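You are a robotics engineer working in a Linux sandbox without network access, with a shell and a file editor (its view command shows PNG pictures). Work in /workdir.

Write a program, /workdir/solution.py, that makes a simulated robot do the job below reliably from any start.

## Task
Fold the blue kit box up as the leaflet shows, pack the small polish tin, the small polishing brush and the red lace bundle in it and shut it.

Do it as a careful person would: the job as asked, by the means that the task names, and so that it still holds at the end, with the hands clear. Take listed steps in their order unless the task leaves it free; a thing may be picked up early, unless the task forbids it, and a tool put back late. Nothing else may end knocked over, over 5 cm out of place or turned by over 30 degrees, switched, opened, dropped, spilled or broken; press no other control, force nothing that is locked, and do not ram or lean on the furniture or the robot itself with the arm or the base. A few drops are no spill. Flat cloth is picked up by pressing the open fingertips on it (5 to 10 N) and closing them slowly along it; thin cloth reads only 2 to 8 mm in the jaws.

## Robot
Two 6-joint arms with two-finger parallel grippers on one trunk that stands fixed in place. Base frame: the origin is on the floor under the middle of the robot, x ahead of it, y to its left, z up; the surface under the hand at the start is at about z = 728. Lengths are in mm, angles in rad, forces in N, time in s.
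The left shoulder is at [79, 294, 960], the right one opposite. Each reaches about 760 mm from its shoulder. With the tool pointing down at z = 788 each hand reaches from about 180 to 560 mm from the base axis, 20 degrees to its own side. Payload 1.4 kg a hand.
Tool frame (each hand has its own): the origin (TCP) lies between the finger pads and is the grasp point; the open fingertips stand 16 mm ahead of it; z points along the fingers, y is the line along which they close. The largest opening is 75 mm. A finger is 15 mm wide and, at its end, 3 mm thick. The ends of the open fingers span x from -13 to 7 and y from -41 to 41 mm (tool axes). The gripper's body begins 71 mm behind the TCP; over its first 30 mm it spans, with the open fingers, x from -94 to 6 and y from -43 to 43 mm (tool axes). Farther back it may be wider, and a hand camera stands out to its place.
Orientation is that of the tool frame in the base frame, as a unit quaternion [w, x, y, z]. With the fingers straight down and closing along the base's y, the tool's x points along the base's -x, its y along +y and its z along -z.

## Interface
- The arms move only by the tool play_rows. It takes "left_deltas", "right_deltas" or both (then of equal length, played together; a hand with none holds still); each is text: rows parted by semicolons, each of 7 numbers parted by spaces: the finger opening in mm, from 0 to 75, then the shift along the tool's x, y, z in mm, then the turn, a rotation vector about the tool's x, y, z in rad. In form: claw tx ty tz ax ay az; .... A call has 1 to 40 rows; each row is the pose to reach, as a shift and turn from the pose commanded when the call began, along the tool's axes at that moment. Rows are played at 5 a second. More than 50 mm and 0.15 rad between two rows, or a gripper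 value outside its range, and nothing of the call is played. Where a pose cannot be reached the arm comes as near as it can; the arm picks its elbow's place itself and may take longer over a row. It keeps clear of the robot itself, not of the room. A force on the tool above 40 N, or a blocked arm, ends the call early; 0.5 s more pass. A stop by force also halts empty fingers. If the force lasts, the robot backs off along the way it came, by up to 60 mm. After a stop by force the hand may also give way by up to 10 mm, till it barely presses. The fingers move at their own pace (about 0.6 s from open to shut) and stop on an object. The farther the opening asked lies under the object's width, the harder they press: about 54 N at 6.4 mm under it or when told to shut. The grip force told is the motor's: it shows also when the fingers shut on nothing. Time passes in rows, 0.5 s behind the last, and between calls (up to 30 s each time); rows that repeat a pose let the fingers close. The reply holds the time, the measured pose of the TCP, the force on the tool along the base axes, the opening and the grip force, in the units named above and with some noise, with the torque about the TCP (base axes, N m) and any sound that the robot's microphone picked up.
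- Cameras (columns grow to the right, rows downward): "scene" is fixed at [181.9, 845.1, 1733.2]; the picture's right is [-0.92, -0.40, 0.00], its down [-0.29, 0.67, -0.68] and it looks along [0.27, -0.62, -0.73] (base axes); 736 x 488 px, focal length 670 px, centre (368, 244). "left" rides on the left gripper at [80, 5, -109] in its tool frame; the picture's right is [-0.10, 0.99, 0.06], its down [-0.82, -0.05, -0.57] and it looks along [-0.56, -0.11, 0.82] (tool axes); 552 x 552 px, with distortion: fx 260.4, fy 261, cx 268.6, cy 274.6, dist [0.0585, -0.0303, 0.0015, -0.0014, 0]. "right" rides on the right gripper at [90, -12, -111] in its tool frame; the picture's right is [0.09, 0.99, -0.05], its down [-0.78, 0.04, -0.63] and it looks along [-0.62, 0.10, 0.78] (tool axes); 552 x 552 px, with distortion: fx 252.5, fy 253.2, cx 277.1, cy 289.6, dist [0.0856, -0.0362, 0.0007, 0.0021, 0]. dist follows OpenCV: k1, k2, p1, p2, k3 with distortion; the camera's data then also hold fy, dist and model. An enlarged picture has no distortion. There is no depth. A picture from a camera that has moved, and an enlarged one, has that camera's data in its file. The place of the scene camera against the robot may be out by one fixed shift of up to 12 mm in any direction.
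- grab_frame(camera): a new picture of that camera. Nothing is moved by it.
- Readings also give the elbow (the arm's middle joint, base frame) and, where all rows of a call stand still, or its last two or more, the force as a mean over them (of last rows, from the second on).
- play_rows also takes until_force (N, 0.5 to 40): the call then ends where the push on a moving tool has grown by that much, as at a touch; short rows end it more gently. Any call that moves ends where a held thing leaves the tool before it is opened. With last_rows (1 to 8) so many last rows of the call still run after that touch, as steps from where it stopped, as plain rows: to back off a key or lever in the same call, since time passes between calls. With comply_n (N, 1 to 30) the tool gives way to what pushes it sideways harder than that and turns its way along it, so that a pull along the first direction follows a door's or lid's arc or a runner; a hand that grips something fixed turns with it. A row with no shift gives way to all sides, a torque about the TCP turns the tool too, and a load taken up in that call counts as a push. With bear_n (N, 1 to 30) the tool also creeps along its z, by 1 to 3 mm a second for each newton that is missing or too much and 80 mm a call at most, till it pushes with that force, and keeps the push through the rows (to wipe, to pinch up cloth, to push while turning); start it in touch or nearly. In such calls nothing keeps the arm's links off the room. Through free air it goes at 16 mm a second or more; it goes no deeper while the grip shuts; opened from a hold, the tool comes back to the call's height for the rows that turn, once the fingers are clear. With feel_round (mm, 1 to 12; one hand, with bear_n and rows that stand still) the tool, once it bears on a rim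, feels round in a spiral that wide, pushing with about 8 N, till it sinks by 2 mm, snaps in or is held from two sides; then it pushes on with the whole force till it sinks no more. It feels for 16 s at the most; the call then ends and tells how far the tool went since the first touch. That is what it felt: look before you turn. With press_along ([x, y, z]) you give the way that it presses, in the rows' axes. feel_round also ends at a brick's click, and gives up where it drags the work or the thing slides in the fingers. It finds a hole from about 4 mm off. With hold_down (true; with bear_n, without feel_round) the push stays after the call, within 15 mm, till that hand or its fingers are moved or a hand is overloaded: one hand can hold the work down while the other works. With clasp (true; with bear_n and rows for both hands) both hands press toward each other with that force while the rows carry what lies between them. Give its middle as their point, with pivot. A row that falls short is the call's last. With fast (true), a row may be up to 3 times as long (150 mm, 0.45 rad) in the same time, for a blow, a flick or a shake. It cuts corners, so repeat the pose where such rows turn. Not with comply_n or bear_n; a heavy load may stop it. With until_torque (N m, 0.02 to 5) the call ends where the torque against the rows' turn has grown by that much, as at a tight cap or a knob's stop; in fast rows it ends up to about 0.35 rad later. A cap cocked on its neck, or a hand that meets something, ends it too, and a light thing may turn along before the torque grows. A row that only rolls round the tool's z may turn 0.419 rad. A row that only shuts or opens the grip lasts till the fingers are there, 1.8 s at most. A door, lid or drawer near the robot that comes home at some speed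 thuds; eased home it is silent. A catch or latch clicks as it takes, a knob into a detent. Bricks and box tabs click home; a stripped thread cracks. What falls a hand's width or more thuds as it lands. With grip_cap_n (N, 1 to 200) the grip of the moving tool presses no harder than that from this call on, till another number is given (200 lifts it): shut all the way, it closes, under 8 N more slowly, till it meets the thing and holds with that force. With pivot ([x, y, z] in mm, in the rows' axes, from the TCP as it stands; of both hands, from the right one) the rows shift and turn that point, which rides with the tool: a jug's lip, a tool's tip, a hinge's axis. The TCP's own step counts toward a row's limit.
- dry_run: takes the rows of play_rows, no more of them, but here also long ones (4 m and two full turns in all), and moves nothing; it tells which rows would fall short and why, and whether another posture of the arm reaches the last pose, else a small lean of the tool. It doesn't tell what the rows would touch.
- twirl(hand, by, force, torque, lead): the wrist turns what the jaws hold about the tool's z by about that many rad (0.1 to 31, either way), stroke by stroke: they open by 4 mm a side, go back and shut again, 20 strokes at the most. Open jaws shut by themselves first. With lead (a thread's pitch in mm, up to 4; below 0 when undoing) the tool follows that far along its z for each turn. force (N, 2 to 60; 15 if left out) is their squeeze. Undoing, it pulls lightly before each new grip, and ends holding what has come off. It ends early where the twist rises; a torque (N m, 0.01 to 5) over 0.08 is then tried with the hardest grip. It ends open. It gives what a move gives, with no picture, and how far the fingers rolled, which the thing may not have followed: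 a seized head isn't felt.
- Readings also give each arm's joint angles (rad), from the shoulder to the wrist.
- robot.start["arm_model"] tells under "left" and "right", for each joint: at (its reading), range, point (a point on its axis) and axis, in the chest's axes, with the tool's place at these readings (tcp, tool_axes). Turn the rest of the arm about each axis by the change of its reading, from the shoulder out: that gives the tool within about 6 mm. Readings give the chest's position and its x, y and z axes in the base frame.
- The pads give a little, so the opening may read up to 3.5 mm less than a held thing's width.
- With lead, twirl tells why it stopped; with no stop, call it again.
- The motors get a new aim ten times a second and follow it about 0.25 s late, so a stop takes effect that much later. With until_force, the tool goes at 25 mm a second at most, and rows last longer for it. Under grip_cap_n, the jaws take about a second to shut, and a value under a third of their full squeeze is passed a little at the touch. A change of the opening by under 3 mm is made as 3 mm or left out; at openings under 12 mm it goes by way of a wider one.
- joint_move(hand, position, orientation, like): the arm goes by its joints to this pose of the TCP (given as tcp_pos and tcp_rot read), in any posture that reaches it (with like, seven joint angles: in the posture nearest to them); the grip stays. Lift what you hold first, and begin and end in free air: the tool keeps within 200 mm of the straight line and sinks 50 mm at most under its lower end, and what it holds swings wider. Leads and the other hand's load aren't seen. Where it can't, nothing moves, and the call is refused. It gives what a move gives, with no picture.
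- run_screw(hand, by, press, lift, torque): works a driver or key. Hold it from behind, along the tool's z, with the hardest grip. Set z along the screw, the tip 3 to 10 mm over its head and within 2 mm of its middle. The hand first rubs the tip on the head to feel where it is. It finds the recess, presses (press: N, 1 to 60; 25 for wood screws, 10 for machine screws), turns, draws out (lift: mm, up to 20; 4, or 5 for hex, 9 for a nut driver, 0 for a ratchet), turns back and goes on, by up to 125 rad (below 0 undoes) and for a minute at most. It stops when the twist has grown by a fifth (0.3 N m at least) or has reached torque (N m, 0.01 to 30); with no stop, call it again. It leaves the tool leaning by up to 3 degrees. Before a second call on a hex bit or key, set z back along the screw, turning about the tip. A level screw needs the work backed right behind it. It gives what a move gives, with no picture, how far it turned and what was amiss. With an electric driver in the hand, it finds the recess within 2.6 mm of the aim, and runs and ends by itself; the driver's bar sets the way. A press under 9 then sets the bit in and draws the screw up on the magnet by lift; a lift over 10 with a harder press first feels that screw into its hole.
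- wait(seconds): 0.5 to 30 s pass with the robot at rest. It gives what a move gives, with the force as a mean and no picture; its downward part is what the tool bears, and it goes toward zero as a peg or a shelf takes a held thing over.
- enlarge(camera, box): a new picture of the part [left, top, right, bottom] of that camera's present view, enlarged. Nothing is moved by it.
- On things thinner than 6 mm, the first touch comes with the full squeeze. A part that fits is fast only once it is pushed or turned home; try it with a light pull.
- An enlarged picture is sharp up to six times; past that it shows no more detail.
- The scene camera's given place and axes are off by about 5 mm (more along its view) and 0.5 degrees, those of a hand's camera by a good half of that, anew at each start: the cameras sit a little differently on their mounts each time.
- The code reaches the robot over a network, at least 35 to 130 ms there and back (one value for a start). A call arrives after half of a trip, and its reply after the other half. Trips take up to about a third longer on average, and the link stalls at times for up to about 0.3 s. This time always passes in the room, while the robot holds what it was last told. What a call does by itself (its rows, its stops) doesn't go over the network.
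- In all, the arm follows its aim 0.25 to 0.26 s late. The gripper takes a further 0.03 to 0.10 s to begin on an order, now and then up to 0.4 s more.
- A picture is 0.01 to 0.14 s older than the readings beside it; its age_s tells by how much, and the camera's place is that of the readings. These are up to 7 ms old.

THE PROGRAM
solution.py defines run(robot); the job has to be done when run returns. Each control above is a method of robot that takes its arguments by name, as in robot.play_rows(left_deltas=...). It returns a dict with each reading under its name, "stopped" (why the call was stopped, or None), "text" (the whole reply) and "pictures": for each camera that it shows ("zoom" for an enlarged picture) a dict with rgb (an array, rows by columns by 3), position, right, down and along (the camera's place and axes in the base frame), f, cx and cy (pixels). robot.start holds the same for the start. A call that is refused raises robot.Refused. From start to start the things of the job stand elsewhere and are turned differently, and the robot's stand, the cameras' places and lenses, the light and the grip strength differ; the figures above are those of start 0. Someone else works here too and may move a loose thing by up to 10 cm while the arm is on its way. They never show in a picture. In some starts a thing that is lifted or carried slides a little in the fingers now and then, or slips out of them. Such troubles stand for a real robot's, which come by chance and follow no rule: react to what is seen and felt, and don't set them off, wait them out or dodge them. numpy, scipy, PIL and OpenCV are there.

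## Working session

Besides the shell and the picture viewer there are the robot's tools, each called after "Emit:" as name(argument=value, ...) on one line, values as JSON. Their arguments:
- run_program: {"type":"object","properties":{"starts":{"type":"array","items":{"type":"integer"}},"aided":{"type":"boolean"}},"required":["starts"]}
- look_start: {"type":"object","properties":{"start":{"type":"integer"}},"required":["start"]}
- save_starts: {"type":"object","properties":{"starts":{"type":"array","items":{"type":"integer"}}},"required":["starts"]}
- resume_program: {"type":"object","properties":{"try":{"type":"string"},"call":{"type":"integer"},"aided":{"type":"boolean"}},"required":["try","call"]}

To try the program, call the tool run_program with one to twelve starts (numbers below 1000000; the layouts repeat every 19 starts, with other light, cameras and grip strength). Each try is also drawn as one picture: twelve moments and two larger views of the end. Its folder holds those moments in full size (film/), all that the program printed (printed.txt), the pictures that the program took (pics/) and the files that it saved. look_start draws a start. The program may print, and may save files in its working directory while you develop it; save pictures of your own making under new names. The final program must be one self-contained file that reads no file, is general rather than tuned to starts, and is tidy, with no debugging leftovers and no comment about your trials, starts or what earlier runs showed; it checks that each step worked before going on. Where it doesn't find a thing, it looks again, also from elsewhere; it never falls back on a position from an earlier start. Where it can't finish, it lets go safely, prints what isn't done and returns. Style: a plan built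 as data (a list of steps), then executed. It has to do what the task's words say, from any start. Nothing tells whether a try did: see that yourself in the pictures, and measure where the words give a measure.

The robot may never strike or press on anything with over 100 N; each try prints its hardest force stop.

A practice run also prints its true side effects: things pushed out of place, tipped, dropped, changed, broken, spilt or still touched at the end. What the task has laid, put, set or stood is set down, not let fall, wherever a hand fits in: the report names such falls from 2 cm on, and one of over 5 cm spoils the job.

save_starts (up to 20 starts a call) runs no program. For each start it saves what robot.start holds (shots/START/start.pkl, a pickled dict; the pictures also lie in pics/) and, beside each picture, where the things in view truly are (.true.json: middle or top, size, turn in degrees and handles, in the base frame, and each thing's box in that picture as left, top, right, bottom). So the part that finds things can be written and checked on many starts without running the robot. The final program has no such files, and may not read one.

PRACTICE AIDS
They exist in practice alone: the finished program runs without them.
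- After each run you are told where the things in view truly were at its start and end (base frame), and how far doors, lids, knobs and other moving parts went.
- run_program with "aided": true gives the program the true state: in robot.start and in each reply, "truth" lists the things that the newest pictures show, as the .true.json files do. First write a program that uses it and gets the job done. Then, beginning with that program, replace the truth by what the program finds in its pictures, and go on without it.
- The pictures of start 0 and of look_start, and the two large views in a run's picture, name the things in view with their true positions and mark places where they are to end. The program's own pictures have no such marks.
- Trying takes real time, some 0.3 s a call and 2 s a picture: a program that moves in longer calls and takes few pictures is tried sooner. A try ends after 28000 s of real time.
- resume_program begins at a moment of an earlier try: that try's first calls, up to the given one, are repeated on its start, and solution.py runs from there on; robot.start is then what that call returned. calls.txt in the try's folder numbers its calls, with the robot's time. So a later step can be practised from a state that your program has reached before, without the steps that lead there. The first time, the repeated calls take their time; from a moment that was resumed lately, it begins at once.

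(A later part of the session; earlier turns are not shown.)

Emit:
run_program(starts=[316,317,318,319,320,321,322,323])

```text
start 316: the program ran to its end; ended at 1390 s after 624 calls; force stops 0; side effects: none; picture: runs/091_start316/film.png
truly, at the start (base frame, mm): blue kit box middle [472.0, 213.0, 732.0], turned 98.0 degrees; small polish tin middle [265.0, 370.0, 740.0], turned 9.0 degrees; blue kit box inside top [471.0, 212.0, 733.0], turned 98.0 degrees; small polishing brush middle [424.0, -132.0, 741.0], turned 9.0 degrees; red lace bundle middle [535.0, 427.0, 739.0], turned -36.0 degrees; blue kit box left lid wing middle [313.0, 81.0, 732.0], turned to 0.0 degrees (shut 90.0, open 0.0); blue kit box right back ear middle [368.0, 318.0, 732.0], turned to 0.0 degrees (shut 90.0, open 0.0); blue kit box right lid wing middle [283.0, 296.0, 732.0], turned to 0.0 degrees (shut 90.0, open 0.0); blue kit box left back ear middle [401.0, 83.0, 732.0], turned to 0.0 degrees (shut 90.0, open 0.0); blue kit box right side middle [456.0, 331.0, 732.0], turned to 0.0 degrees (shut 90.0, open 0.0); blue kit box lid flap middle [222.0, 178.0, 732.0], turned to 0.0 degrees (shut 90.0, open 0.0); blue kit box lid middle [301.0, 189.0, 732.0], turned to -0.0 degrees (shut 90.0, open 0.0); blue kit box back wall middle [384.0, 200.0, 732.0], turned to -0.0 degrees (shut 90.0, open 0.0); blue kit box left side middle [489.0, 94.0, 732.0], turned to 0.0 degrees (shut 90.0, open 0.0); blue kit box right front ear middle [547.0, 343.0, 732.0], turned to -0.0 degrees (shut 90.0, open 0.0); blue kit box front wall middle [561.0, 225.0, 732.0], turned to -0.0 degrees (shut 90.0, open 0.0)
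truly, at the end (base frame, mm): blue kit box middle [389.0, 12.0, 732.0], turned -89.0 degrees; blue kit box inside top [390.0, 12.0, 733.0], turned -89.0 degrees; red lock pin middle [313.0, -345.0, 739.0], turned -48.0 degrees; shaped foam pad middle [464.0, -251.0, 735.0], turned 33.0 degrees; small white sole middle [519.0, -337.0, 735.0], turned 22.0 degrees; blue kit box left side middle [387.0, 109.0, 755.0], turned to 89.2 degrees (shut 90.0, open 0.0); blue kit box left lid wing middle [391.0, 103.0, 760.0], turned to 92.3 degrees (shut 90.0, open 0.0); cross beam middle [401.0, -546.0, 746.0], turned -86.0 degrees; blue kit box left front ear middle [324.0, 79.0, 755.0], turned to 89.6 degrees (shut 90.0, open 0.0); blue kit box right side middle [390.0, -85.0, 755.0], turned to 89.3 degrees (shut 90.0, open 0.0); blue kit box right lid wing middle [395.0, -78.0, 760.0], turned to 96.0 degrees (shut 90.0, open 0.0); blue kit box wall top middle [325.0, 11.0, 777.0], turned to 89.0 degrees (shut 90.0, open 0.0); blue kit box lid flap middle [333.0, 11.0, 758.0], turned to 86.3 degrees (shut 90.0, open 0.0); blue kit box front wall middle [322.0, 11.0, 755.0], turned to 89.3 degrees (shut 90.0, open 0.0); blue kit box lid middle [396.0, 12.0, 776.0], turned to 93.2 degrees (shut 90.0, open 0.0); blue kit box back wall middle [456.0, 13.0, 755.0], turned to 87.2 degrees (shut 90.0, open 0.0)
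truly, parts that move: blue kit box left lid wing turns from 90 (shut) to 0 (open) degrees: 0 at the start, 0 to 158.8 on the way, 92.3 at the end; blue kit box right back ear turns from 90 (shut) to 0 (open) degrees: 0 at the start, -24.1 to 157.7 on the way, 89.3 at the end; blue kit box right lid wing turns from 90 (shut) to 0 (open) degrees: 0 at the start, 0 to 166.5 on the way, 96 at the end; blue kit box left back ear turns from 90 (shut) to 0 (open) degrees: 0 at the start, -27.9 to 155.6 on the way, 89.3 at the end; blue kit box right side turns from 90 (shut) to 0 (open) degrees: 0 at the start, 0 to 144.7 on the way, 89.3 at the end; blue kit box lid flap turns from 90 (shut) to 0 (open) degrees: 0 at the start, 0 to 112.5 on the way, 86.3 at the end; blue kit box lid turns from 90 (shut) to 0 (open) degrees: -0 at the start, -2 to 93.2 on the way, 93.2 at the end; blue kit box back wall turns from 90 (shut) to 0 (open) degrees: -0 at the start, -0.3 to 90.6 on the way, 87.2 at the end
raise the back wall and fold the flap in: the flap stands at 124 degrees
raise the back wall and fold the flap in: the right jaws read 0.0 mm where they should hold 3 mm of card
pack the lace bundle: the lace bundle is not between the fingers
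The box is folded, packed and shut.

start 317: the program ran to its end; ended at 1510 s after 679 calls; force stops 0; side effects: none; picture: runs/091_start317/film.png
truly, at the start (base frame, mm): blue kit box middle [421.0, 99.0, 728.0], turned -144.0 degrees; small polish tin middle [624.0, 235.0, 736.0], turned -142.0 degrees; blue kit box inside top [422.0, 98.0, 729.0], turned -144.0 degrees; small polishing brush middle [331.0, -139.0, 737.0], turned -26.0 degrees; red lace bundle middle [494.0, 296.0, 735.0], turned 109.0 degrees; blue kit box right back ear middle [377.0, -43.0, 728.0], turned to 0.0 degrees (shut 90.0, open 0.0); blue kit box right side middle [324.0, 29.0, 728.0], turned to 0.0 degrees (shut 90.0, open 0.0); blue kit box right lid wing middle [437.0, -107.0, 728.0], turned to 0.0 degrees (shut 90.0, open 0.0); blue kit box inner wall middle [337.0, 213.0, 728.0], turned to 0.0 degrees (shut 90.0, open 0.0); blue kit box back wall middle [473.0, 27.0, 728.0], turned to -0.0 degrees (shut 90.0, open 0.0); blue kit box wall top middle [352.0, 192.0, 728.0], turned to -0.0 degrees (shut 90.0, open 0.0); blue kit box right front ear middle [270.0, 103.0, 728.0], turned to -0.0 degrees (shut 90.0, open 0.0); blue kit box front wall middle [368.0, 171.0, 728.0], turned to -0.0 degrees (shut 90.0, open 0.0); blue kit box lid middle [523.0, -40.0, 728.0], turned to -0.0 degrees (shut 90.0, open 0.0); blue kit box left front ear middle [462.0, 244.0, 728.0], turned to -0.0 degrees (shut 90.0, open 0.0); blue kit box lid flap middle [570.0, -105.0, 728.0], turned to 0.0 degrees (shut 90.0, open 0.0)
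truly, at the end (base frame, mm): blue kit box middle [383.0, 14.0, 728.0], turned -87.0 degrees; blue kit box inside top [384.0, 14.0, 729.0], turned -87.0 degrees; small white sole middle [399.0, -447.0, 731.0], turned -47.0 degrees; shaped foam pad middle [469.0, -333.0, 731.0], turned -12.0 degrees; red lock pin middle [286.0, -530.0, 735.0], turned -90.0 degrees; blue kit box left side middle [378.0, 111.0, 751.0], turned to 89.4 degrees (shut 90.0, open 0.0); blue kit box left lid wing middle [383.0, 104.0, 755.0], turned to 98.0 degrees (shut 90.0, open 0.0); blue kit box right side middle [387.0, -82.0, 751.0], turned to 89.8 degrees (shut 90.0, open 0.0); blue kit box left front ear middle [316.0, 79.0, 751.0], turned to 89.6 degrees (shut 90.0, open 0.0); blue kit box right lid wing middle [391.0, -77.0, 755.0], turned to 92.5 degrees (shut 90.0, open 0.0); blue kit box wall top middle [319.0, 11.0, 773.0], turned to 88.3 degrees (shut 90.0, open 0.0); blue kit box lid middle [390.0, 14.0, 771.0], turned to 94.0 degrees (shut 90.0, open 0.0); blue kit box lid flap middle [328.0, 12.0, 752.0], turned to 85.6 degrees (shut 90.0, open 0.0); blue kit box front wall middle [316.0, 11.0, 751.0], turned to 89.3 degrees (shut 90.0, open 0.0); blue kit box back wall middle [450.0, 17.0, 751.0], turned to 87.3 degrees (shut 90.0, open 0.0); cross beam middle [350.0, -675.0, 742.0], turned -92.0 degrees
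truly, parts that move: blue kit box right back ear turns from 90 (shut) to 0 (open) degrees: 0 at the start, -18.8 to 156.8 on the way, 89.6 at the end; blue kit box right side turns from 90 (shut) to 0 (open) degrees: 0 at the start, 0 to 142.7 on the way, 89.8 at the end; blue kit box right lid wing turns from 90 (shut) to 0 (open) degrees: 0 at the start, 0 to 159.2 on the way, 92.5 at the end; blue kit box inner wall turns from 90 (shut) to 0 (open) degrees: 0 at the start, 0 to 109.2 on the way, 90.8 at the end; blue kit box back wall turns from 90 (shut) to 0 (open) degrees: -0 at the start, -0.4 to 90.6 on the way, 87.3 at the end; blue kit box wall top turns from 90 (shut) to 0 (open) degrees: -0 at the start, -0 to 98.6 on the way, 88.3 at the end; blue kit box right front ear turns from 90 (shut) to 0 (open) degrees: -0 at the start, -18.9 to 152.5 on the way, 89.6 at the end; blue kit box front wall turns from 90 (shut) to 0 (open) degrees: -0 at the start, -0 to 91.2 on the way, 89.3 at the end
pack the polish tin: a move was cut short (stopped in row 12 (left hand): the held thing left the tool; the commanded pose is now the measured one)
pack the polish tin: the fingers do not get down beside the polish tin
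pack the polish tin: the fingers do not get down beside the polish tin
The box is folded, packed and shut.

start 318: the program ran to its end; ended at 1243 s after 517 calls; force stops 0; side effects: none; picture: runs/091_start318/film.png
truly, at the start (base frame, mm): blue kit box middle [448.0, 19.0, 739.0], turned -97.0 degrees; small polish tin middle [447.0, 231.0, 747.0], turned 136.0 degrees; blue kit box inside top [450.0, 19.0, 741.0], turned -97.0 degrees; small polishing brush middle [428.0, -169.0, 749.0], turned 139.0 degrees; red lace bundle middle [520.0, 238.0, 747.0], turned 131.0 degrees; blue kit box left front ear middle [372.0, 148.0, 739.0], turned to -0.0 degrees (shut 90.0, open 0.0); blue kit box left side middle [463.0, 137.0, 739.0], turned to 0.0 degrees (shut 90.0, open 0.0); blue kit box right front ear middle [343.0, -88.0, 739.0], turned to -0.0 degrees (shut 90.0, open 0.0); blue kit box inner wall middle [309.0, 36.0, 739.0], turned to -0.0 degrees (shut 90.0, open 0.0); blue kit box wall top middle [334.0, 33.0, 739.0], turned to -0.0 degrees (shut 90.0, open 0.0); blue kit box front wall middle [360.0, 30.0, 739.0], turned to -0.0 degrees (shut 90.0, open 0.0); blue kit box right side middle [434.0, -99.0, 739.0], turned to 0.0 degrees (shut 90.0, open 0.0); blue kit box left back ear middle [551.0, 126.0, 739.0], turned to 0.0 degrees (shut 90.0, open 0.0); blue kit box back wall middle [537.0, 8.0, 739.0], turned to -0.0 degrees (shut 90.0, open 0.0); blue kit box right back ear middle [522.0, -110.0, 739.0], turned to 0.0 degrees (shut 90.0, open 0.0); blue kit box left lid wing middle [636.0, 106.0, 739.0], turned to 0.0 degrees (shut 90.0, open 0.0)
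truly, at the end (base frame, mm): blue kit box middle [402.0, 6.0, 739.0], turned -91.0 degrees; blue kit box inside top [403.0, 6.0, 741.0], turned -91.0 degrees; shaped foam pad middle [417.0, -403.0, 743.0], turned -19.0 degrees; blue kit box left side middle [404.0, 102.0, 762.0], turned to 89.5 degrees (shut 90.0, open 0.0); blue kit box left lid wing middle [409.0, 95.0, 766.0], turned to 99.2 degrees (shut 90.0, open 0.0); blue kit box left front ear middle [340.0, 76.0, 762.0], turned to 89.6 degrees (shut 90.0, open 0.0); blue kit box right side middle [399.0, -91.0, 762.0], turned to 89.5 degrees (shut 90.0, open 0.0); blue kit box right lid wing middle [404.0, -84.0, 766.0], turned to 99.3 degrees (shut 90.0, open 0.0); small white sole middle [449.0, -569.0, 743.0], turned -19.0 degrees; red lock pin middle [257.0, -611.0, 747.0], turned -89.0 degrees; blue kit box wall top middle [338.0, 7.0, 784.0], turned to 89.3 degrees (shut 90.0, open 0.0); blue kit box front wall middle [335.0, 7.0, 762.0], turned to 89.3 degrees (shut 90.0, open 0.0); blue kit box lid flap middle [346.0, 7.0, 762.0], turned to 85.2 degrees (shut 90.0, open 0.0); blue kit box lid middle [409.0, 6.0, 782.0], turned to 94.4 degrees (shut 90.0, open 0.0); blue kit box back wall middle [469.0, 4.0, 762.0], turned to 87.4 degrees (shut 90.0, open 0.0)
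truly, parts that move: blue kit box left front ear turns from 90 (shut) to 0 (open) degrees: -0 at the start, -26.9 to 149.7 on the way, 89.6 at the end; blue kit box left side turns from 90 (shut) to 0 (open) degrees: 0 at the start, 0 to 145.7 on the way, 89.5 at the end; blue kit box right front ear turns from 90 (shut) to 0 (open) degrees: -0 at the start, -22.8 to 152.1 on the way, 89.6 at the end; blue kit box inner wall turns from 90 (shut) to 0 (open) degrees: -0 at the start, -0 to 108.9 on the way, 89.8 at the end; blue kit box wall top turns from 90 (shut) to 0 (open) degrees: -0 at the start, -0 to 98.6 on the way, 89.3 at the end; blue kit box front wall turns from 90 (shut) to 0 (open) degrees: -0 at the start, -0 to 91 on the way, 89.3 at the end; blue kit box right side turns from 90 (shut) to 0 (open) degrees: 0 at the start, 0 to 144.2 on the way, 89.5 at the end; blue kit box left back ear turns from 90 (shut) to 0 (open) degrees: 0 at the start, -26.9 to 155.2 on the way, 89.4 at the end
The box is folded, packed and shut.

start 319: the program ran to its end; ended at 1326 s after 540 calls; force stops 0; side effects: none; picture: runs/091_start319/film.png
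truly, at the start (base frame, mm): blue kit box middle [463.0, -5.0, 739.0], turned -92.0 degrees; small polish tin middle [688.0, 190.0, 747.0], turned 60.0 degrees; blue kit box inside top [465.0, -5.0, 741.0], turned -92.0 degrees; small polishing brush middle [452.0, 231.0, 749.0], turned 128.0 degrees; red lace bundle middle [455.0, -267.0, 747.0], turned -139.0 degrees; blue kit box right front ear middle [367.0, -120.0, 739.0], turned to -0.0 degrees (shut 90.0, open 0.0); blue kit box inner wall middle [323.0, 1.0, 739.0], turned to 0.0 degrees (shut 90.0, open 0.0); blue kit box wall top middle [348.0, 0.0, 739.0], turned to -0.0 degrees (shut 90.0, open 0.0); blue kit box front wall middle [374.0, -1.0, 739.0], turned to -0.0 degrees (shut 90.0, open 0.0); blue kit box right side middle [458.0, -124.0, 739.0], turned to 0.0 degrees (shut 90.0, open 0.0); blue kit box left front ear middle [376.0, 118.0, 739.0], turned to -0.0 degrees (shut 90.0, open 0.0); blue kit box left side middle [468.0, 114.0, 739.0], turned to 0.0 degrees (shut 90.0, open 0.0); blue kit box right back ear middle [547.0, -127.0, 739.0], turned to 0.0 degrees (shut 90.0, open 0.0); blue kit box back wall middle [552.0, -8.0, 739.0], turned to -0.0 degrees (shut 90.0, open 0.0); blue kit box left back ear middle [556.0, 111.0, 739.0], turned to 0.0 degrees (shut 90.0, open 0.0); shaped foam pad middle [389.0, -423.0, 743.0], turned 19.0 degrees
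truly, at the end (base frame, mm): blue kit box middle [405.0, 14.0, 739.0], turned -87.0 degrees; blue kit box inside top [407.0, 14.0, 741.0], turned -87.0 degrees; shaped foam pad middle [389.0, -423.0, 743.0], turned 19.0 degrees; blue kit box left side middle [401.0, 110.0, 762.0], turned to 89.7 degrees (shut 90.0, open 0.0); blue kit box left lid wing middle [406.0, 103.0, 764.0], turned to 100.0 degrees (shut 90.0, open 0.0); blue kit box left front ear middle [339.0, 79.0, 762.0], turned to 89.6 degrees (shut 90.0, open 0.0); small white sole middle [475.0, -512.0, 743.0], turned 43.0 degrees; blue kit box right side middle [410.0, -83.0, 762.0], turned to 90.3 degrees (shut 90.0, open 0.0); blue kit box right lid wing middle [415.0, -75.0, 764.0], turned to 99.8 degrees (shut 90.0, open 0.0); red lock pin middle [312.0, -585.0, 747.0], turned -54.0 degrees; blue kit box wall top middle [342.0, 11.0, 784.0], turned to 89.0 degrees (shut 90.0, open 0.0); blue kit box front wall middle [338.0, 11.0, 762.0], turned to 89.3 degrees (shut 90.0, open 0.0); blue kit box lid middle [412.0, 14.0, 781.0], turned to 95.6 degrees (shut 90.0, open 0.0); blue kit box lid flap middle [350.0, 11.0, 759.0], turned to 84.0 degrees (shut 90.0, open 0.0); blue kit box back wall middle [473.0, 17.0, 762.0], turned to 87.5 degrees (shut 90.0, open 0.0); cross beam middle [345.0, -727.0, 753.0], turned -96.0 degrees
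truly, parts that move: blue kit box right front ear turns from 90 (shut) to 0 (open) degrees: -0 at the start, -21.9 to 152.8 on the way, 89.6 at the end; blue kit box inner wall turns from 90 (shut) to 0 (open) degrees: 0 at the start, 0 to 108.4 on the way, 90.1 at the end; blue kit box wall top turns from 90 (shut) to 0 (open) degrees: -0 at the start, -0 to 98.8 on the way, 89 at the end; blue kit box front wall turns from 90 (shut) to 0 (open) degrees: -0 at the start, -0 to 90.9 on the way, 89.3 at the end; blue kit box right side turns from 90 (shut) to 0 (open) degrees: 0 at the start, 0 to 143.9 on the way, 90.3 at the end; blue kit box left front ear turns from 90 (shut) to 0 (open) degrees: -0 at the start, -27.9 to 150.7 on the way, 89.6 at the end; blue kit box left side turns from 90 (shut) to 0 (open) degrees: 0 at the start, 0 to 146.6 on the way, 89.7 at the end; blue kit box right back ear turns from 90 (shut) to 0 (open) degrees: 0 at the start, -21.8 to 158.5 on the way, 89.4 at the end
fold the left lid wing in: the left wing stands at 63 degrees
The box is folded, packed and shut.

start 320: the program ran to its end; ended at 1333 s after 623 calls; force stops 0; side effects: none; picture: runs/091_start320/film.png
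truly, at the start (base frame, mm): blue kit box middle [328.0, 116.0, 731.0], turned -73.0 degrees; small polish tin middle [220.0, 425.0, 739.0], turned -59.0 degrees; blue kit box inside top [330.0, 116.0, 733.0], turned -73.0 degrees; small polishing brush middle [389.0, 404.0, 741.0], turned 5.0 degrees; red lace bundle middle [436.0, -64.0, 739.0], turned -164.0 degrees; blue kit box front wall middle [243.0, 89.0, 731.0], turned to -0.0 degrees (shut 90.0, open 0.0); blue kit box right front ear middle [276.0, -25.0, 731.0], turned to -0.0 degrees (shut 90.0, open 0.0); blue kit box wall top middle [218.0, 82.0, 731.0], turned to -0.0 degrees (shut 90.0, open 0.0); blue kit box inner wall middle [194.0, 74.0, 731.0], turned to 0.0 degrees (shut 90.0, open 0.0); blue kit box right side middle [363.0, 2.0, 731.0], turned to 0.0 degrees (shut 90.0, open 0.0); blue kit box left front ear middle [205.0, 202.0, 731.0], turned to -0.0 degrees (shut 90.0, open 0.0); blue kit box back wall middle [414.0, 142.0, 731.0], turned to -0.0 degrees (shut 90.0, open 0.0); blue kit box right back ear middle [448.0, 28.0, 731.0], turned to 0.0 degrees (shut 90.0, open 0.0); blue kit box left side middle [293.0, 230.0, 731.0], turned to 0.0 degrees (shut 90.0, open 0.0); blue kit box left back ear middle [378.0, 256.0, 731.0], turned to 0.0 degrees (shut 90.0, open 0.0); blue kit box lid middle [494.0, 167.0, 731.0], turned to -0.0 degrees (shut 90.0, open 0.0)
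truly, at the end (base frame, mm): blue kit box middle [346.0, 24.0, 731.0], turned -88.0 degrees; small polish tin middle [143.0, 465.0, 739.0], turned -59.0 degrees; blue kit box inside top [347.0, 24.0, 733.0], turned -88.0 degrees; small polishing brush middle [389.0, 404.0, 741.0], turned 5.0 degrees; red lace bundle middle [395.0, -279.0, 739.0], turned -163.0 degrees; blue kit box left side middle [342.0, 120.0, 754.0], turned to 89.4 degrees (shut 90.0, open 0.0); blue kit box right side middle [349.0, -73.0, 754.0], turned to 89.8 degrees (shut 90.0, open 0.0); blue kit box left front ear middle [280.0, 89.0, 754.0], turned to 89.6 degrees (shut 90.0, open 0.0); blue kit box right front ear middle [285.0, -47.0, 754.0], turned to 89.6 degrees (shut 90.0, open 0.0); blue kit box left back ear middle [406.0, 97.0, 754.0], turned to 89.9 degrees (shut 90.0, open 0.0); blue kit box right back ear middle [411.0, -45.0, 754.0], turned to 90.1 degrees (shut 90.0, open 0.0); blue kit box left lid wing middle [480.0, 118.0, 816.0], turned to 98.3 degrees (shut 90.0, open 0.0); blue kit box wall top middle [282.0, 21.0, 776.0], turned to 89.9 degrees (shut 90.0, open 0.0); blue kit box right lid wing middle [486.0, -62.0, 816.0], turned to 94.8 degrees (shut 90.0, open 0.0); blue kit box front wall middle [279.0, 21.0, 754.0], turned to 89.3 degrees (shut 90.0, open 0.0); shaped foam pad middle [442.0, -198.0, 735.0], turned -9.0 degrees
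truly, parts that move: blue kit box front wall turns from 90 (shut) to 0 (open) degrees: -0 at the start, -0 to 90.8 on the way, 89.3 at the end; blue kit box right front ear turns from 90 (shut) to 0 (open) degrees: -0 at the start, -27.9 to 153.2 on the way, 89.6 at the end; blue kit box wall top turns from 90 (shut) to 0 (open) degrees: -0 at the start, -0 to 98.4 on the way, 89.9 at the end; blue kit box inner wall turns from 90 (shut) to 0 (open) degrees: 0 at the start, 0 to 108.9 on the way, 89.2 at the end; blue kit box right side turns from 90 (shut) to 0 (open) degrees: 0 at the start, 0 to 146.5 on the way, 89.8 at the end; blue kit box left front ear turns from 90 (shut) to 0 (open) degrees: -0 at the start, -33.1 to 153.3 on the way, 89.6 at the end; blue kit box back wall turns from 90 (shut) to 0 (open) degrees: -0 at the start, -0.3 to 90.5 on the way, 40.8 at the end; blue kit box right back ear turns from 90 (shut) to 0 (open) degrees: 0 at the start, -27.9 to 156.9 on the way, 90.1 at the end
pack the polish tin: a move was cut short (left hand out of reach, approached as far as the arm can: row 1 (row 1: the arm would meet the robot's body; short by 4.0 mm and 0.0 rad))
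pack the polish tin: a move was cut short (stopped in row 16 (left hand): the arm was blocked (arm near the robot's body); the commanded pose is now the measured one)
pack the polish tin: a move was cut short (stopped in row 16 (left hand): the arm was blocked (arm near the robot's body); the commanded pose is now the measured one)
pack the polish tin: a move was cut short (stopped in row 16 (left hand): the arm was blocked (arm near the robot's body); the commanded pose is now the measured one)
pack the polish tin: a move was cut short (stopped in row 16 (left hand): the arm was blocked (arm near the robot's body); the commanded pose is now the measured one)
pack the polish tin: not seen: polish tin
Not done: pack the polish tin; pack the polishing brush; pack the lace bundle; shut the lid; take the hands clear

start 321: the program ran to its end; ended at 1229 s after 538 calls; force stops 0; side effects: none; picture: runs/091_start321/film.png
truly, at the start (base frame, mm): blue kit box middle [291.0, 3.0, 740.0], turned -94.0 degrees; small polish tin middle [393.0, 216.0, 748.0], turned -102.0 degrees; blue kit box inside top [293.0, 3.0, 742.0], turned -94.0 degrees; small polishing brush middle [534.0, 199.0, 750.0], turned 52.0 degrees; red lace bundle middle [316.0, -231.0, 748.0], turned 26.0 degrees; blue kit box right side middle [283.0, -116.0, 740.0], turned to 0.0 degrees (shut 90.0, open 0.0); blue kit box right back ear middle [372.0, -121.0, 740.0], turned to 0.0 degrees (shut 90.0, open 0.0); blue kit box right front ear middle [192.0, -110.0, 740.0], turned to -0.0 degrees (shut 90.0, open 0.0); blue kit box back wall middle [380.0, -3.0, 740.0], turned to -0.0 degrees (shut 90.0, open 0.0); blue kit box right lid wing middle [460.0, -117.0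, 740.0], turned to 0.0 degrees (shut 90.0, open 0.0); blue kit box front wall middle [202.0, 9.0, 740.0], turned to -0.0 degrees (shut 90.0, open 0.0); blue kit box wall top middle [176.0, 10.0, 740.0], turned to -0.0 degrees (shut 90.0, open 0.0); blue kit box left side middle [299.0, 122.0, 740.0], turned to 0.0 degrees (shut 90.0, open 0.0); blue kit box lid middle [464.0, -8.0, 740.0], turned to -0.0 degrees (shut 90.0, open 0.0); blue kit box left front ear middle [207.0, 128.0, 740.0], turned to -0.0 degrees (shut 90.0, open 0.0); blue kit box inner wall middle [151.0, 12.0, 740.0], turned to -0.0 degrees (shut 90.0, open 0.0)
truly, at the end (base frame, mm): blue kit box middle [371.0, 8.0, 740.0], turned -90.0 degrees; shaped foam pad middle [334.0, -423.0, 744.0], turned -38.0 degrees; blue kit box left side middle [372.0, 104.0, 763.0], turned to 89.7 degrees (shut 90.0, open 0.0); blue kit box left lid wing middle [376.0, 98.0, 769.0], turned to 94.9 degrees (shut 90.0, open 0.0); blue kit box left front ear middle [308.0, 76.0, 763.0], turned to 89.6 degrees (shut 90.0, open 0.0); blue kit box right side middle [371.0, -89.0, 763.0], turned to 89.7 degrees (shut 90.0, open 0.0); blue kit box right lid wing middle [375.0, -82.0, 769.0], turned to 98.4 degrees (shut 90.0, open 0.0); blue kit box right front ear middle [307.0, -60.0, 763.0], turned to 89.6 degrees (shut 90.0, open 0.0); small white sole middle [420.0, -567.0, 744.0], turned -14.0 degrees; blue kit box wall top middle [308.0, 8.0, 786.0], turned to 86.6 degrees (shut 90.0, open 0.0); red lock pin middle [251.0, -618.0, 748.0], turned -72.0 degrees; blue kit box lid middle [378.0, 8.0, 786.0], turned to 92.5 degrees (shut 90.0, open 0.0); blue kit box lid flap middle [316.0, 8.0, 768.0], turned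 to 87.0 degrees (shut 90.0, open 0.0); blue kit box inner wall middle [311.0, 8.0, 764.0], turned to 92.5 degrees (shut 90.0, open 0.0); blue kit box front wall middle [304.0, 8.0, 763.0], turned to 89.3 degrees (shut 90.0, open 0.0); blue kit box back wall middle [439.0, 7.0, 763.0], turned to 87.2 degrees (shut 90.0, open 0.0)
truly, parts that move: blue kit box right side turns from 90 (shut) to 0 (open) degrees: 0 at the start, 0 to 146.5 on the way, 89.7 at the end; blue kit box right back ear turns from 90 (shut) to 0 (open) degrees: 0 at the start, -27.9 to 158.1 on the way, 89.4 at the end; blue kit box right front ear turns from 90 (shut) to 0 (open) degrees: -0 at the start, -27.9 to 154 on the way, 89.6 at the end; blue kit box back wall turns from 90 (shut) to 0 (open) degrees: -0 at the start, -0.3 to 90.6 on the way, 87.2 at the end; blue kit box right lid wing turns from 90 (shut) to 0 (open) degrees: 0 at the start, 0 to 170.3 on the way, 98.4 at the end; blue kit box front wall turns from 90 (shut) to 0 (open) degrees: -0 at the start, -0 to 90.8 on the way, 89.3 at the end; blue kit box wall top turns from 90 (shut) to 0 (open) degrees: -0 at the start, -0 to 98.6 on the way, 86.6 at the end; blue kit box left side turns from 90 (shut) to 0 (open) degrees: 0 at the start, 0 to 145.3 on the way, 89.7 at the end
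The box is folded, packed and shut.

start 322: the program ran to its end; ended at 1377 s after 562 calls; force stops 0; side effects: none; picture: runs/091_start322/film.png
truly, at the start (base frame, mm): blue kit box middle [406.0, 29.0, 732.0], turned 74.0 degrees; small polish tin middle [579.0, 231.0, 740.0], turned 83.0 degrees; blue kit box inside top [404.0, 30.0, 734.0], turned 74.0 degrees; small polishing brush middle [676.0, 299.0, 742.0], turned 105.0 degrees; red lace bundle middle [459.0, -193.0, 740.0], turned -171.0 degrees; blue kit box left back ear middle [288.0, -60.0, 732.0], turned to 0.0 degrees (shut 90.0, open 0.0); blue kit box left side middle [373.0, -85.0, 732.0], turned to 0.0 degrees (shut 90.0, open 0.0); blue kit box back wall middle [320.0, 54.0, 732.0], turned to 0.0 degrees (shut 90.0, open 0.0); blue kit box left lid wing middle [207.0, -26.0, 732.0], turned to 0.0 degrees (shut 90.0, open 0.0); blue kit box left front ear middle [461.0, -111.0, 732.0], turned to 0.0 degrees (shut 90.0, open 0.0); blue kit box lid middle [239.0, 77.0, 732.0], turned to -0.0 degrees (shut 90.0, open 0.0); blue kit box front wall middle [492.0, 4.0, 732.0], turned to 0.0 degrees (shut 90.0, open 0.0); blue kit box wall top middle [516.0, -3.0, 732.0], turned to 0.0 degrees (shut 90.0, open 0.0); blue kit box inner wall middle [541.0, -10.0, 732.0], turned to 0.0 degrees (shut 90.0, open 0.0); blue kit box lid flap middle [163.0, 100.0, 732.0], turned to -0.0 degrees (shut 90.0, open 0.0); blue kit box right back ear middle [354.0, 168.0, 732.0], turned to 0.0 degrees (shut 90.0, open 0.0)
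truly, at the end (base frame, mm): blue kit box middle [397.0, 5.0, 732.0], turned -92.0 degrees; blue kit box inside top [399.0, 5.0, 734.0], turned -92.0 degrees; red lock pin middle [284.0, -416.0, 740.0], turned -132.0 degrees; shaped foam pad middle [434.0, -298.0, 736.0], turned 3.0 degrees; small white sole middle [435.0, -421.0, 736.0], turned -5.0 degrees; blue kit box left side middle [400.0, 102.0, 755.0], turned to 89.5 degrees (shut 90.0, open 0.0); blue kit box left lid wing middle [405.0, 96.0, 758.0], turned to 94.7 degrees (shut 90.0, open 0.0); blue kit box left front ear middle [336.0, 75.0, 755.0], turned to 89.6 degrees (shut 90.0, open 0.0); cross beam middle [326.0, -585.0, 746.0], turned -57.0 degrees; blue kit box right side middle [395.0, -91.0, 755.0], turned to 89.5 degrees (shut 90.0, open 0.0); blue kit box right lid wing middle [400.0, -86.0, 758.0], turned to 92.6 degrees (shut 90.0, open 0.0); blue kit box wall top middle [334.0, 7.0, 777.0], turned to 89.0 degrees (shut 90.0, open 0.0); blue kit box front wall middle [331.0, 7.0, 755.0], turned to 89.3 degrees (shut 90.0, open 0.0); blue kit box lid flap middle [342.0, 7.0, 755.0], turned to 84.9 degrees (shut 90.0, open 0.0); blue kit box lid middle [404.0, 5.0, 775.0], turned to 94.7 degrees (shut 90.0, open 0.0); blue kit box back wall middle [465.0, 4.0, 755.0], turned to 87.3 degrees (shut 90.0, open 0.0)
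truly, parts that move: blue kit box left back ear turns from 90 (shut) to 0 (open) degrees: 0 at the start, -24.4 to 154.3 on the way, 89.4 at the end; blue kit box left side turns from 90 (shut) to 0 (open) degrees: 0 at the start, 0 to 144.8 on the way, 89.5 at the end; blue kit box back wall turns from 90 (shut) to 0 (open) degrees: 0 at the start, -0.3 to 90.6 on the way, 87.3 at the end; blue kit box left lid wing turns from 90 (shut) to 0 (open) degrees: 0 at the start, 0 to 164.3 on the way, 94.7 at the end; blue kit box left front ear turns from 90 (shut) to 0 (open) degrees: 0 at the start, -24.4 to 153.3 on the way, 89.6 at the end; blue kit box lid turns from 90 (shut) to 0 (open) degrees: -0 at the start, -1.6 to 94.7 on the way, 94.7 at the end; blue kit box front wall turns from 90 (shut) to 0 (open) degrees: 0 at the start, 0 to 90.8 on the way, 89.3 at the end; blue kit box wall top turns from 90 (shut) to 0 (open) degrees: 0 at the start, 0 to 98.6 on the way, 89 at the end
The box is folded, packed and shut.

start 323: the program ran to its end; ended at 1267 s after 522 calls; force stops 0; side effects: none; picture: runs/091_start323/film.png
truly, at the start (base frame, mm): blue kit box middle [490.0, 49.0, 730.0], turned -58.0 degrees; small polish tin middle [587.0, 336.0, 738.0], turned 116.0 degrees; blue kit box inside top [491.0, 50.0, 731.0], turned -58.0 degrees; small polishing brush middle [352.0, -152.0, 739.0], turned -122.0 degrees; red lace bundle middle [429.0, 255.0, 737.0], turned 124.0 degrees; blue kit box left side middle [426.0, 150.0, 730.0], turned to 0.0 degrees (shut 90.0, open 0.0); blue kit box left front ear middle [348.0, 100.0, 730.0], turned to -0.0 degrees (shut 90.0, open 0.0); blue kit box inner wall middle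 [371.0, -26.0, 730.0], turned to 0.0 degrees (shut 90.0, open 0.0); blue kit box wall top middle [393.0, -13.0, 730.0], turned to -0.0 degrees (shut 90.0, open 0.0); blue kit box left back ear middle [501.0, 197.0, 730.0], turned to 0.0 degrees (shut 90.0, open 0.0); blue kit box front wall middle [414.0, 1.0, 730.0], turned to -0.0 degrees (shut 90.0, open 0.0); blue kit box right front ear middle [476.0, -100.0, 730.0], turned to -0.0 degrees (shut 90.0, open 0.0); blue kit box left lid wing middle [580.0, 235.0, 730.0], turned to 0.0 degrees (shut 90.0, open 0.0); blue kit box back wall middle [565.0, 97.0, 730.0], turned to -0.0 degrees (shut 90.0, open 0.0); blue kit box right side middle [554.0, -51.0, 730.0], turned to 0.0 degrees (shut 90.0, open 0.0); blue kit box lid middle [636.0, 142.0, 730.0], turned to -0.0 degrees (shut 90.0, open 0.0)
truly, at the end (base frame, mm): blue kit box middle [388.0, -1.0, 730.0], turned -91.0 degrees; blue kit box inside top [390.0, -1.0, 731.0], turned -91.0 degrees; red lock pin middle [288.0, -543.0, 737.0], turned -100.0 degrees; shaped foam pad middle [496.0, -303.0, 733.0], turned -23.0 degrees; small white sole middle [484.0, -453.0, 733.0], turned 1.0 degrees; blue kit box left side middle [390.0, 96.0, 752.0], turned to 89.5 degrees (shut 90.0, open 0.0); blue kit box left lid wing middle [394.0, 91.0, 756.0], turned to 91.3 degrees (shut 90.0, open 0.0); blue kit box left front ear middle [326.0, 68.0, 752.0], turned to 89.6 degrees (shut 90.0, open 0.0); blue kit box right side middle [387.0, -98.0, 752.0], turned to 89.6 degrees (shut 90.0, open 0.0); blue kit box right lid wing middle [391.0, -90.0, 756.0], turned to 99.3 degrees (shut 90.0, open 0.0); blue kit box wall top middle [325.0, 0.0, 775.0], turned to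 88.7 degrees (shut 90.0, open 0.0); cross beam middle [344.0, -652.0, 744.0], turned -96.0 degrees; blue kit box front wall middle [321.0, 0.0, 752.0], turned to 89.3 degrees (shut 90.0, open 0.0); blue kit box lid flap middle [333.0, 0.0, 753.0], turned to 85.2 degrees (shut 90.0, open 0.0); blue kit box lid middle [395.0, -1.0, 773.0], turned to 94.4 degrees (shut 90.0, open 0.0); blue kit box back wall middle [456.0, -2.0, 752.0], turned to 87.3 degrees (shut 90.0, open 0.0)
truly, parts that move: blue kit box left side turns from 90 (shut) to 0 (open) degrees: 0 at the start, 0 to 146.4 on the way, 89.5 at the end; blue kit box left front ear turns from 90 (shut) to 0 (open) degrees: -0 at the start, -27.9 to 148 on the way, 89.6 at the end; blue kit box inner wall turns from 90 (shut) to 0 (open) degrees: 0 at the start, 0 to 108.6 on the way, 88.9 at the end; blue kit box wall top turns from 90 (shut) to 0 (open) degrees: -0 at the start, -0 to 98.2 on the way, 88.7 at the end; blue kit box left back ear turns from 90 (shut) to 0 (open) degrees: 0 at the start, -27.9 to 155 on the way, 89.4 at the end; blue kit box front wall turns from 90 (shut) to 0 (open) degrees: -0 at the start, -0 to 90.8 on the way, 89.3 at the end; blue kit box right front ear turns from 90 (shut) to 0 (open) degrees: -0 at the start, -27.5 to 151.1 on the way, 89.6 at the end; blue kit box left lid wing turns from 90 (shut) to 0 (open) degrees: 0 at the start, 0 to 157.3 on the way, 91.3 at the end
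The box is folded, packed and shut.
```

```bash
cd /workdir; sed -n 40,332p src/a_core.py
```

```text
def log(matrix):
    return Rotation.from_matrix(matrix).as_rotvec()


def rot(axis, degrees):
    return exp(unit(axis) * np.radians(degrees))


def wrap(degrees):
    return (degrees + 180) % 360 - 180


def limit(v, size):
    return v * min(1.0, size / (np.linalg.norm(v) + 1e-9))


# -------------------------------------------------------------------- arms

LEFT_FOOT = vec(60, 300, 960)
TIP = 16.0                                  # from the TCP to the fingertips
CAMERA = vec(85, 0, -126)                   # from the fingertips, in tool axes
WRIST_TO_TIP = vec(44, 0, 166.3 + TIP)
DOWN = np.diag([-1.0, 1.0, -1.0])
STIFFNESS = vec(80, 80, 80, 10, 10, 10) * 1e3               # N mm / rad
FRICTION = vec([6.5, 21, 10, 13, 10, 11], [5.5, 21, 17, 13, 11, 11]) * 1e-3
JOINT_LOW = vec(-2.0, -1.5, 0.38, -1.53, -1.53, -2.05)
JOINT_HIGH = vec(2.0, 2.0, 3.04, 1.53, 1.53, 2.05)

# What parts the readings from the true pose, and the spread of each part.
OFFSET, LASH, SAG, GAIN, MOUNT, LENS = (slice(i, i + 6) for i in range(0, 36, 6))
ERROR_SPREAD = np.r_[[.03] * 6, [.001] * 6, .002, .002, .002, .015, .015, .02, [.012] * 6,
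                     8, 8, 8, .008, .008, .008, 2.5, 2.5, 2.5, .005, .005, .005]
ERROR_MEAN = np.r_[[0] * 6, -.0026, -.001, 0, -.0005, -.001, -.001, [0] * 24]


@dataclass
class Goal:
    """Where the point between the fingertips is to be, and what it is to press with."""
    tip: np.ndarray
    axes: np.ndarray
    gap: float
    force: np.ndarray = field(default_factory=lambda: np.zeros(3))

    @property
    def tcp(self):
        return self.tip - TIP * self.axes[:, 2]

    def steps_to(self, other, step, turn):
        return 1 + int(max(np.linalg.norm(other.tip - self.tip) / step, np.linalg.norm(other.force - self.force) / 2,
                           np.linalg.norm(log(self.axes.T @ other.axes)) / turn))

    def towards(self, other, share):
        return Goal(self.tip + (other.tip - self.tip) * share,
                    self.axes @ exp(log(self.axes.T @ other.axes) * share), other.gap,
                    self.force + (other.force - self.force) * share)

    def shifted(self, by=0):
        return replace(self, tip=self.tip + by, force=np.zeros(3))

    def drawn_back(self, by):
        return self.shifted(-by * self.axes[:, 2])

    def raised_to(self, level):
        return self.shifted(Z * max(0, level - self.tip[2]))


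class Arm:
    """One arm's kinematics, its calibration and what it was last told."""

    def __init__(self, name, reply):
        self.name, self.side = name, SIDE[name]
        self.foot = LEFT_FOOT * (1, self.side, 1)
        self.error = ERROR_MEAN.copy()
        self.friction = FRICTION.copy()
        self.sense = np.zeros(6)
        self.read(reply)
        self.command = Goal(*self.forward(self.joints), self.gap)
        self.goal = Goal(*self.pose(), float(np.clip(self.gap, 0, 75)))

    def read(self, reply):
        self.posture = [float(angle) for angle in reply[self.name + '_joint angles']]
        q, s = self.posture, self.side
        self.joints = vec(-s * q[0], q[1], q[3], q[4], s * (q[5] - np.pi / 2), s * q[6])
        self.gap = reply[self.name + '_opening']

    def chain(self, q):
        """A point on each joint's axis, the axes, and the pose of the fingertips."""
        swing = exp(Z * q[0])
        shoulder = self.foot + swing @ vec(20, 0, 0)
        elbow = shoulder + swing @ exp(Y * q[1]) @ vec(0, 0, 264)
        cuff = elbow + swing @ exp(Y * (q[1] + q[2] - np.pi / 2)) @ vec(245, 0, 60)
        pitch = swing @ exp(Y * (q[1] + q[2] + q[3] - np.pi))
        wrist = cuff - 74 * pitch[:, 2]
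        axes = pitch @ exp(X * q[4]) @ exp(Z * q[5]) @ DOWN
        return (np.array([self.foot, shoulder, elbow, cuff, wrist, wrist]),
                np.array([Z, swing[:, 1], swing[:, 1], swing[:, 1], pitch[:, 0], -axes[:, 2]]),
                wrist + axes @ WRIST_TO_TIP, axes)

    def forward(self, q):
        return self.chain(q)[2:]

    def inverse(self, tip, axes):
        wrist = tip - axes @ WRIST_TO_TIP - self.foot
        swing = np.arctan2(wrist[1], wrist[0])
        back = exp(-Z * swing)
        m = back @ axes @ DOWN
        pitch = np.arctan2(m[0, 2], m[2, 2])
        x, _, z = back @ wrist + exp(Y * pitch) @ vec(0, 0, 74) - vec(20, 0, 0)
        upper, fore = 264, np.hypot(245, 60)
        bend = np.arccos(np.clip((x * x + z * z - upper ** 2 - fore ** 2) / (2 * upper * fore), -1, 1))
        lift = np.arctan2(x, z) - np.arctan2(fore * np.sin(bend), upper + fore * np.cos(bend))
        elbow = bend + np.arctan2(60, 245)
        return vec(swing, lift, elbow, pitch + np.pi - lift - elbow,
                   -np.arcsin(np.clip(m[1, 2], -1, 1)), np.arctan2(m[1, 0], m[1, 1]))

    def jacobian(self, q):
        points, directions, tip, _ = self.chain(q)
        return np.cross(directions, tip - points).T

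    def causes(self, q, sense):
        """What each joint's misreading grows with: nothing, direction, load and angle."""
        p, directions, _, axes = self.chain(q)
        masses = [(1, 1.47, (p[1] + p[2]) / 2), (2, .98, (p[2] + p[3]) / 2), (3, .47, p[4]),
                  (4, .4, p[4]), (5, .7, p[4] + axes @ vec(10, 0, 85))]
        load = sum((np.cross(at - p, -.00981 * kg * Z) * directions).sum(1) * (np.arange(6) <= link)
                   for link, kg, at in masses)
        return np.array([np.ones(6), sense, load, q - vec(-.6 * self.side, .6, 1.6, .5, 0, 0)])

    def misreading(self, q, sense):
        return (self.causes(q, sense) * self.error[:24].reshape(4, 6)).sum(0)

    def pose(self, q=None, sense=None):
        """The true pose of the fingertips at these readings (the latest, if none are given)."""
        q, sense = (self.joints, self.sense) if q is None else (q, sense)
        tip, axes = self.forward(q + self.misreading(q, sense))
        shift, turn = self.error[MOUNT][:3], exp(self.error[MOUNT][3:])
        return self.foot + shift + turn @ (tip - self.foot), turn @ axes

    def sensitivity(self, q, sense, point):
        """How a point on the hand shifts and turns with each of the errors."""
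        points, directions, _, axes = self.chain(q)
        joints, one, none = np.c_[np.cross(directions, point - points), directions].T, np.eye(3), np.zeros((3, 3))
        return np.hstack([joints * cause for cause in self.causes(q, sense)]
                         + [np.block([[one, np.cross(one, point - self.foot).T, axes, none], [none, one, none, axes]])])

    def solve(self, goal):
        """The readings at which the fingertips truly are at the goal."""
        shift, turn = self.error[MOUNT][:3], exp(self.error[MOUNT][3:])
        q = self.inverse(self.foot + turn.T @ (goal.tip - self.foot - shift), turn.T @ goal.axes)
        return q - self.misreading(q - self.error[OFFSET], self.sense)

    def strain(self, goal):
        """0 where the goal is reached with ease; grows as joints near their ends or the hand the robot's body."""
        q = self.solve(goal)
        return (100 * np.maximum(np.maximum(q - JOINT_HIGH, JOINT_LOW - q) + (0, 0, .15, .06, .06, .06), 0).sum()
                + max(12 - body_clearance(self.balls(goal)), 0))

    def eased(self, goal):
        """The goal, with the hand leaning back as far as the wrist needs it to."""
        for _ in range(12):
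            q = self.solve(goal)
            if q[3] < JOINT_HIGH[3] - .05 and q[2] > JOINT_LOW[2] + .1:
                break
            goal = replace(goal, axes=rot(exp(Z * q[0]) @ Y, -3) @ goal.axes)
        return goal

    def compliance(self):
        """How far the fingertips give way to a force."""
        j = self.jacobian(self.joints)
        return j / STIFFNESS @ j.T

    def lag(self):
        return self.goal.tip - self.pose()[0]

    def orders(self, goals):
        """Poses to command so that the soft, sticking joints follow the goals."""
        last, out = self.solve(self.goal), []
        for goal in goals:
            q = self.solve(goal)
            self.sense = np.clip(self.sense + (q - last) / .002, -1, 1)
            last = q = self.solve(goal)
            lead = (self.friction[0] * (1 + self.sense) - self.friction[1] * (1 - self.sense)) / 2
            order = q + lead + goal.force @ self.jacobian(q) / STIFFNESS
            out.append(Goal(*self.forward(np.clip(order, JOINT_LOW, JOINT_HIGH)), goal.gap))
        return out

    def rows(self, orders):
        origin, axes = self.command.tcp, self.command.axes
        rows = [(np.clip(order.gap, 0, 75), *(order.tcp - origin) @ axes, *log(axes.T @ order.axes))
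                for order in orders]
        return ';'.join(' '.join(f'{v:.5f}' for v in row) for row in rows)

    def learn_friction(self):
        """After a free move: how far each joint came to rest short of its order."""
        short = (self.inverse(self.command.tip, self.command.axes) - self.joints) * self.sense
        for j in np.flatnonzero(np.abs(self.sense) == 1):
            way = int(self.sense[j] < 0)
            self.friction[way, j] += .3 * np.clip(short[j] - self.friction[way, j], -.006, .006)

    def balls(self, goal):
        """Spheres (x, y, z, radius) that cover the hand and the arm."""
        half = goal.gap / 2
        local = [(-44, 0, -131, 35), (-44, 0, -181, 36), (20, 0, -124, 12), (55, 0, -131, 12), (90, 0, -134, 24)]
        for s in (1, -1):
            local += [(-3, s * (half + 2), -8, 8), (-12, s * (half + 4), -31, 14), (-25, s * (half + 4), -61, 22),
                      (-80, s * (half + 6), -76, 14), (-15, s * 30, -91, 25), (-70, s * 30, -91, 25)]
        local = np.array(local)
        p, directions = self.chain(self.inverse(goal.tip, goal.axes))[:2]
        links = [p[4] + 60 * directions[4], (p[3] + p[4]) / 2, *np.linspace(p[3], p[2], 7)]
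        return np.r_[np.c_[local[:, :3] @ goal.axes.T + goal.tip, local[:, 3]], np.c_[links, [36] * 9],
                     np.c_[np.linspace(p[2], p[1], 6)[:4], [48] * 4]]


def body_clearance(balls):
    """The room between spheres and the plate that the arms stand on."""
    ahead, off = balls[:, 0] - 170, np.maximum(792 - balls[:, 2], balls[:, 2] - 864)
    return (np.hypot(np.maximum(ahead, 0), np.maximum(off, 0)) - balls[:, 3]).min()


def clearance(a, b):
    return (np.linalg.norm(a[:, None, :3] - b[None, :, :3], axis=2) - a[:, None, 3] - b[None, :, 3]).min(initial=1000)


def subdivide(starts, paths, step, turn):
    """Cuts the hands' paths into short steps, as many for one hand as for the other."""
    fine = {hand: [starts[hand]] for hand in paths}
    for i in range(max(map(len, paths.values()))):
        legs = {hand: (fine[hand][-1], path[min(i, len(path) - 1)]) for hand, path in paths.items()}
        count = max(a.steps_to(b, step, turn) for a, b in legs.values())
        for hand, (a, b) in legs.items():
            fine[hand] += [a.towards(b, (k + 1) / count) for k in range(count)]
    return {hand: path[1:] for hand, path in fine.items()}


class Rig:
    """Moves both arms in true base-frame coordinates."""

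    def __init__(self, robot):
        self.robot = robot
        self.arms = {hand: Arm(hand, robot.start) for hand in HANDS}
        self.clicks = 0

    def read(self, reply):
        for arm in self.arms.values():
            arm.read(reply)
        self.clicks += reply['text'].count('click')
        return reply

    def wait(self, seconds):
        self.read(self.robot.wait(seconds=seconds))

    def move(self, paths, step=20, turn=.08, hold=1):
        """Takes each hand through its list of goals; the hands keep in step."""
        orders = {}
        for hand, path in subdivide({hand: arm.goal for hand, arm in self.arms.items()}, paths, step, turn).items():
            orders[hand] = self.arms[hand].orders(path)
            orders[hand] += orders[hand][-1:] * hold
            self.arms[hand].goal = path[-1]
        rows = subdivide({hand: arm.command for hand, arm in self.arms.items()}, orders, 46, .145)
        for first in range(0, max(map(len, rows.values())), 40):
            self.play({hand: rows[hand][first:first + 40] for hand in rows})

    def play(self, rows):
        reply = self.read(self.robot.play_rows(**{hand + '_deltas': self.arms[hand].rows(rows[hand]) for hand in rows}))
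        short = [line for line in reply['text'].splitlines() if 'out of reach' in line]
        for hand, path in rows.items():
            self.arms[hand].command = path[-1]
        if reply['stopped'] or short:
            for arm in self.arms.values():
                arm.command = Goal(*arm.forward(arm.joints), arm.goal.gap)
                arm.goal = Goal(*arm.pose(), arm.goal.gap)
            self.realign()
            why = reply['stopped'] or short[0]
            raise (Slipped if 'left the tool' in why else Failed)(f'a move was cut short ({why})')

    def travel(self, goals, level, hold=2):
        """Takes the hands up to a level, across with the wrists turning the way they can, and down to the goals."""
        paths = {}
        for hand, goal in goals.items():
            arm = self.arms[hand]
            start, end = (arm.eased(g.raised_to(level)) for g in (arm.goal, goal))
            postures = np.linspace(arm.inverse(start.tip, start.axes), arm.inverse(end.tip, end.axes), 4)
            paths[hand] = [arm.eased(Goal(tip, arm.forward(q)[1], gap)) for tip, q, gap in
                           zip(np.linspace(start.tip, end.tip, 4), postures, [start.gap] + [end.gap] * 3)] + [goal]
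        self.move(paths, step=28, turn=.12, hold=hold)

    def realign(self):
        """After a stop the commanded poses are known only roughly; joint moves set them afresh."""
        for hand, arm in self.arms.items():
            orientation = np.roll(Rotation.from_matrix(arm.command.axes).as_quat(), 1)
            with suppress(self.robot.Refused):
                self.read(self.robot.joint_move(hand=hand, position=arm.command.tcp.tolist(),
                                                orientation=orientation.tolist(), like=arm.posture))
```

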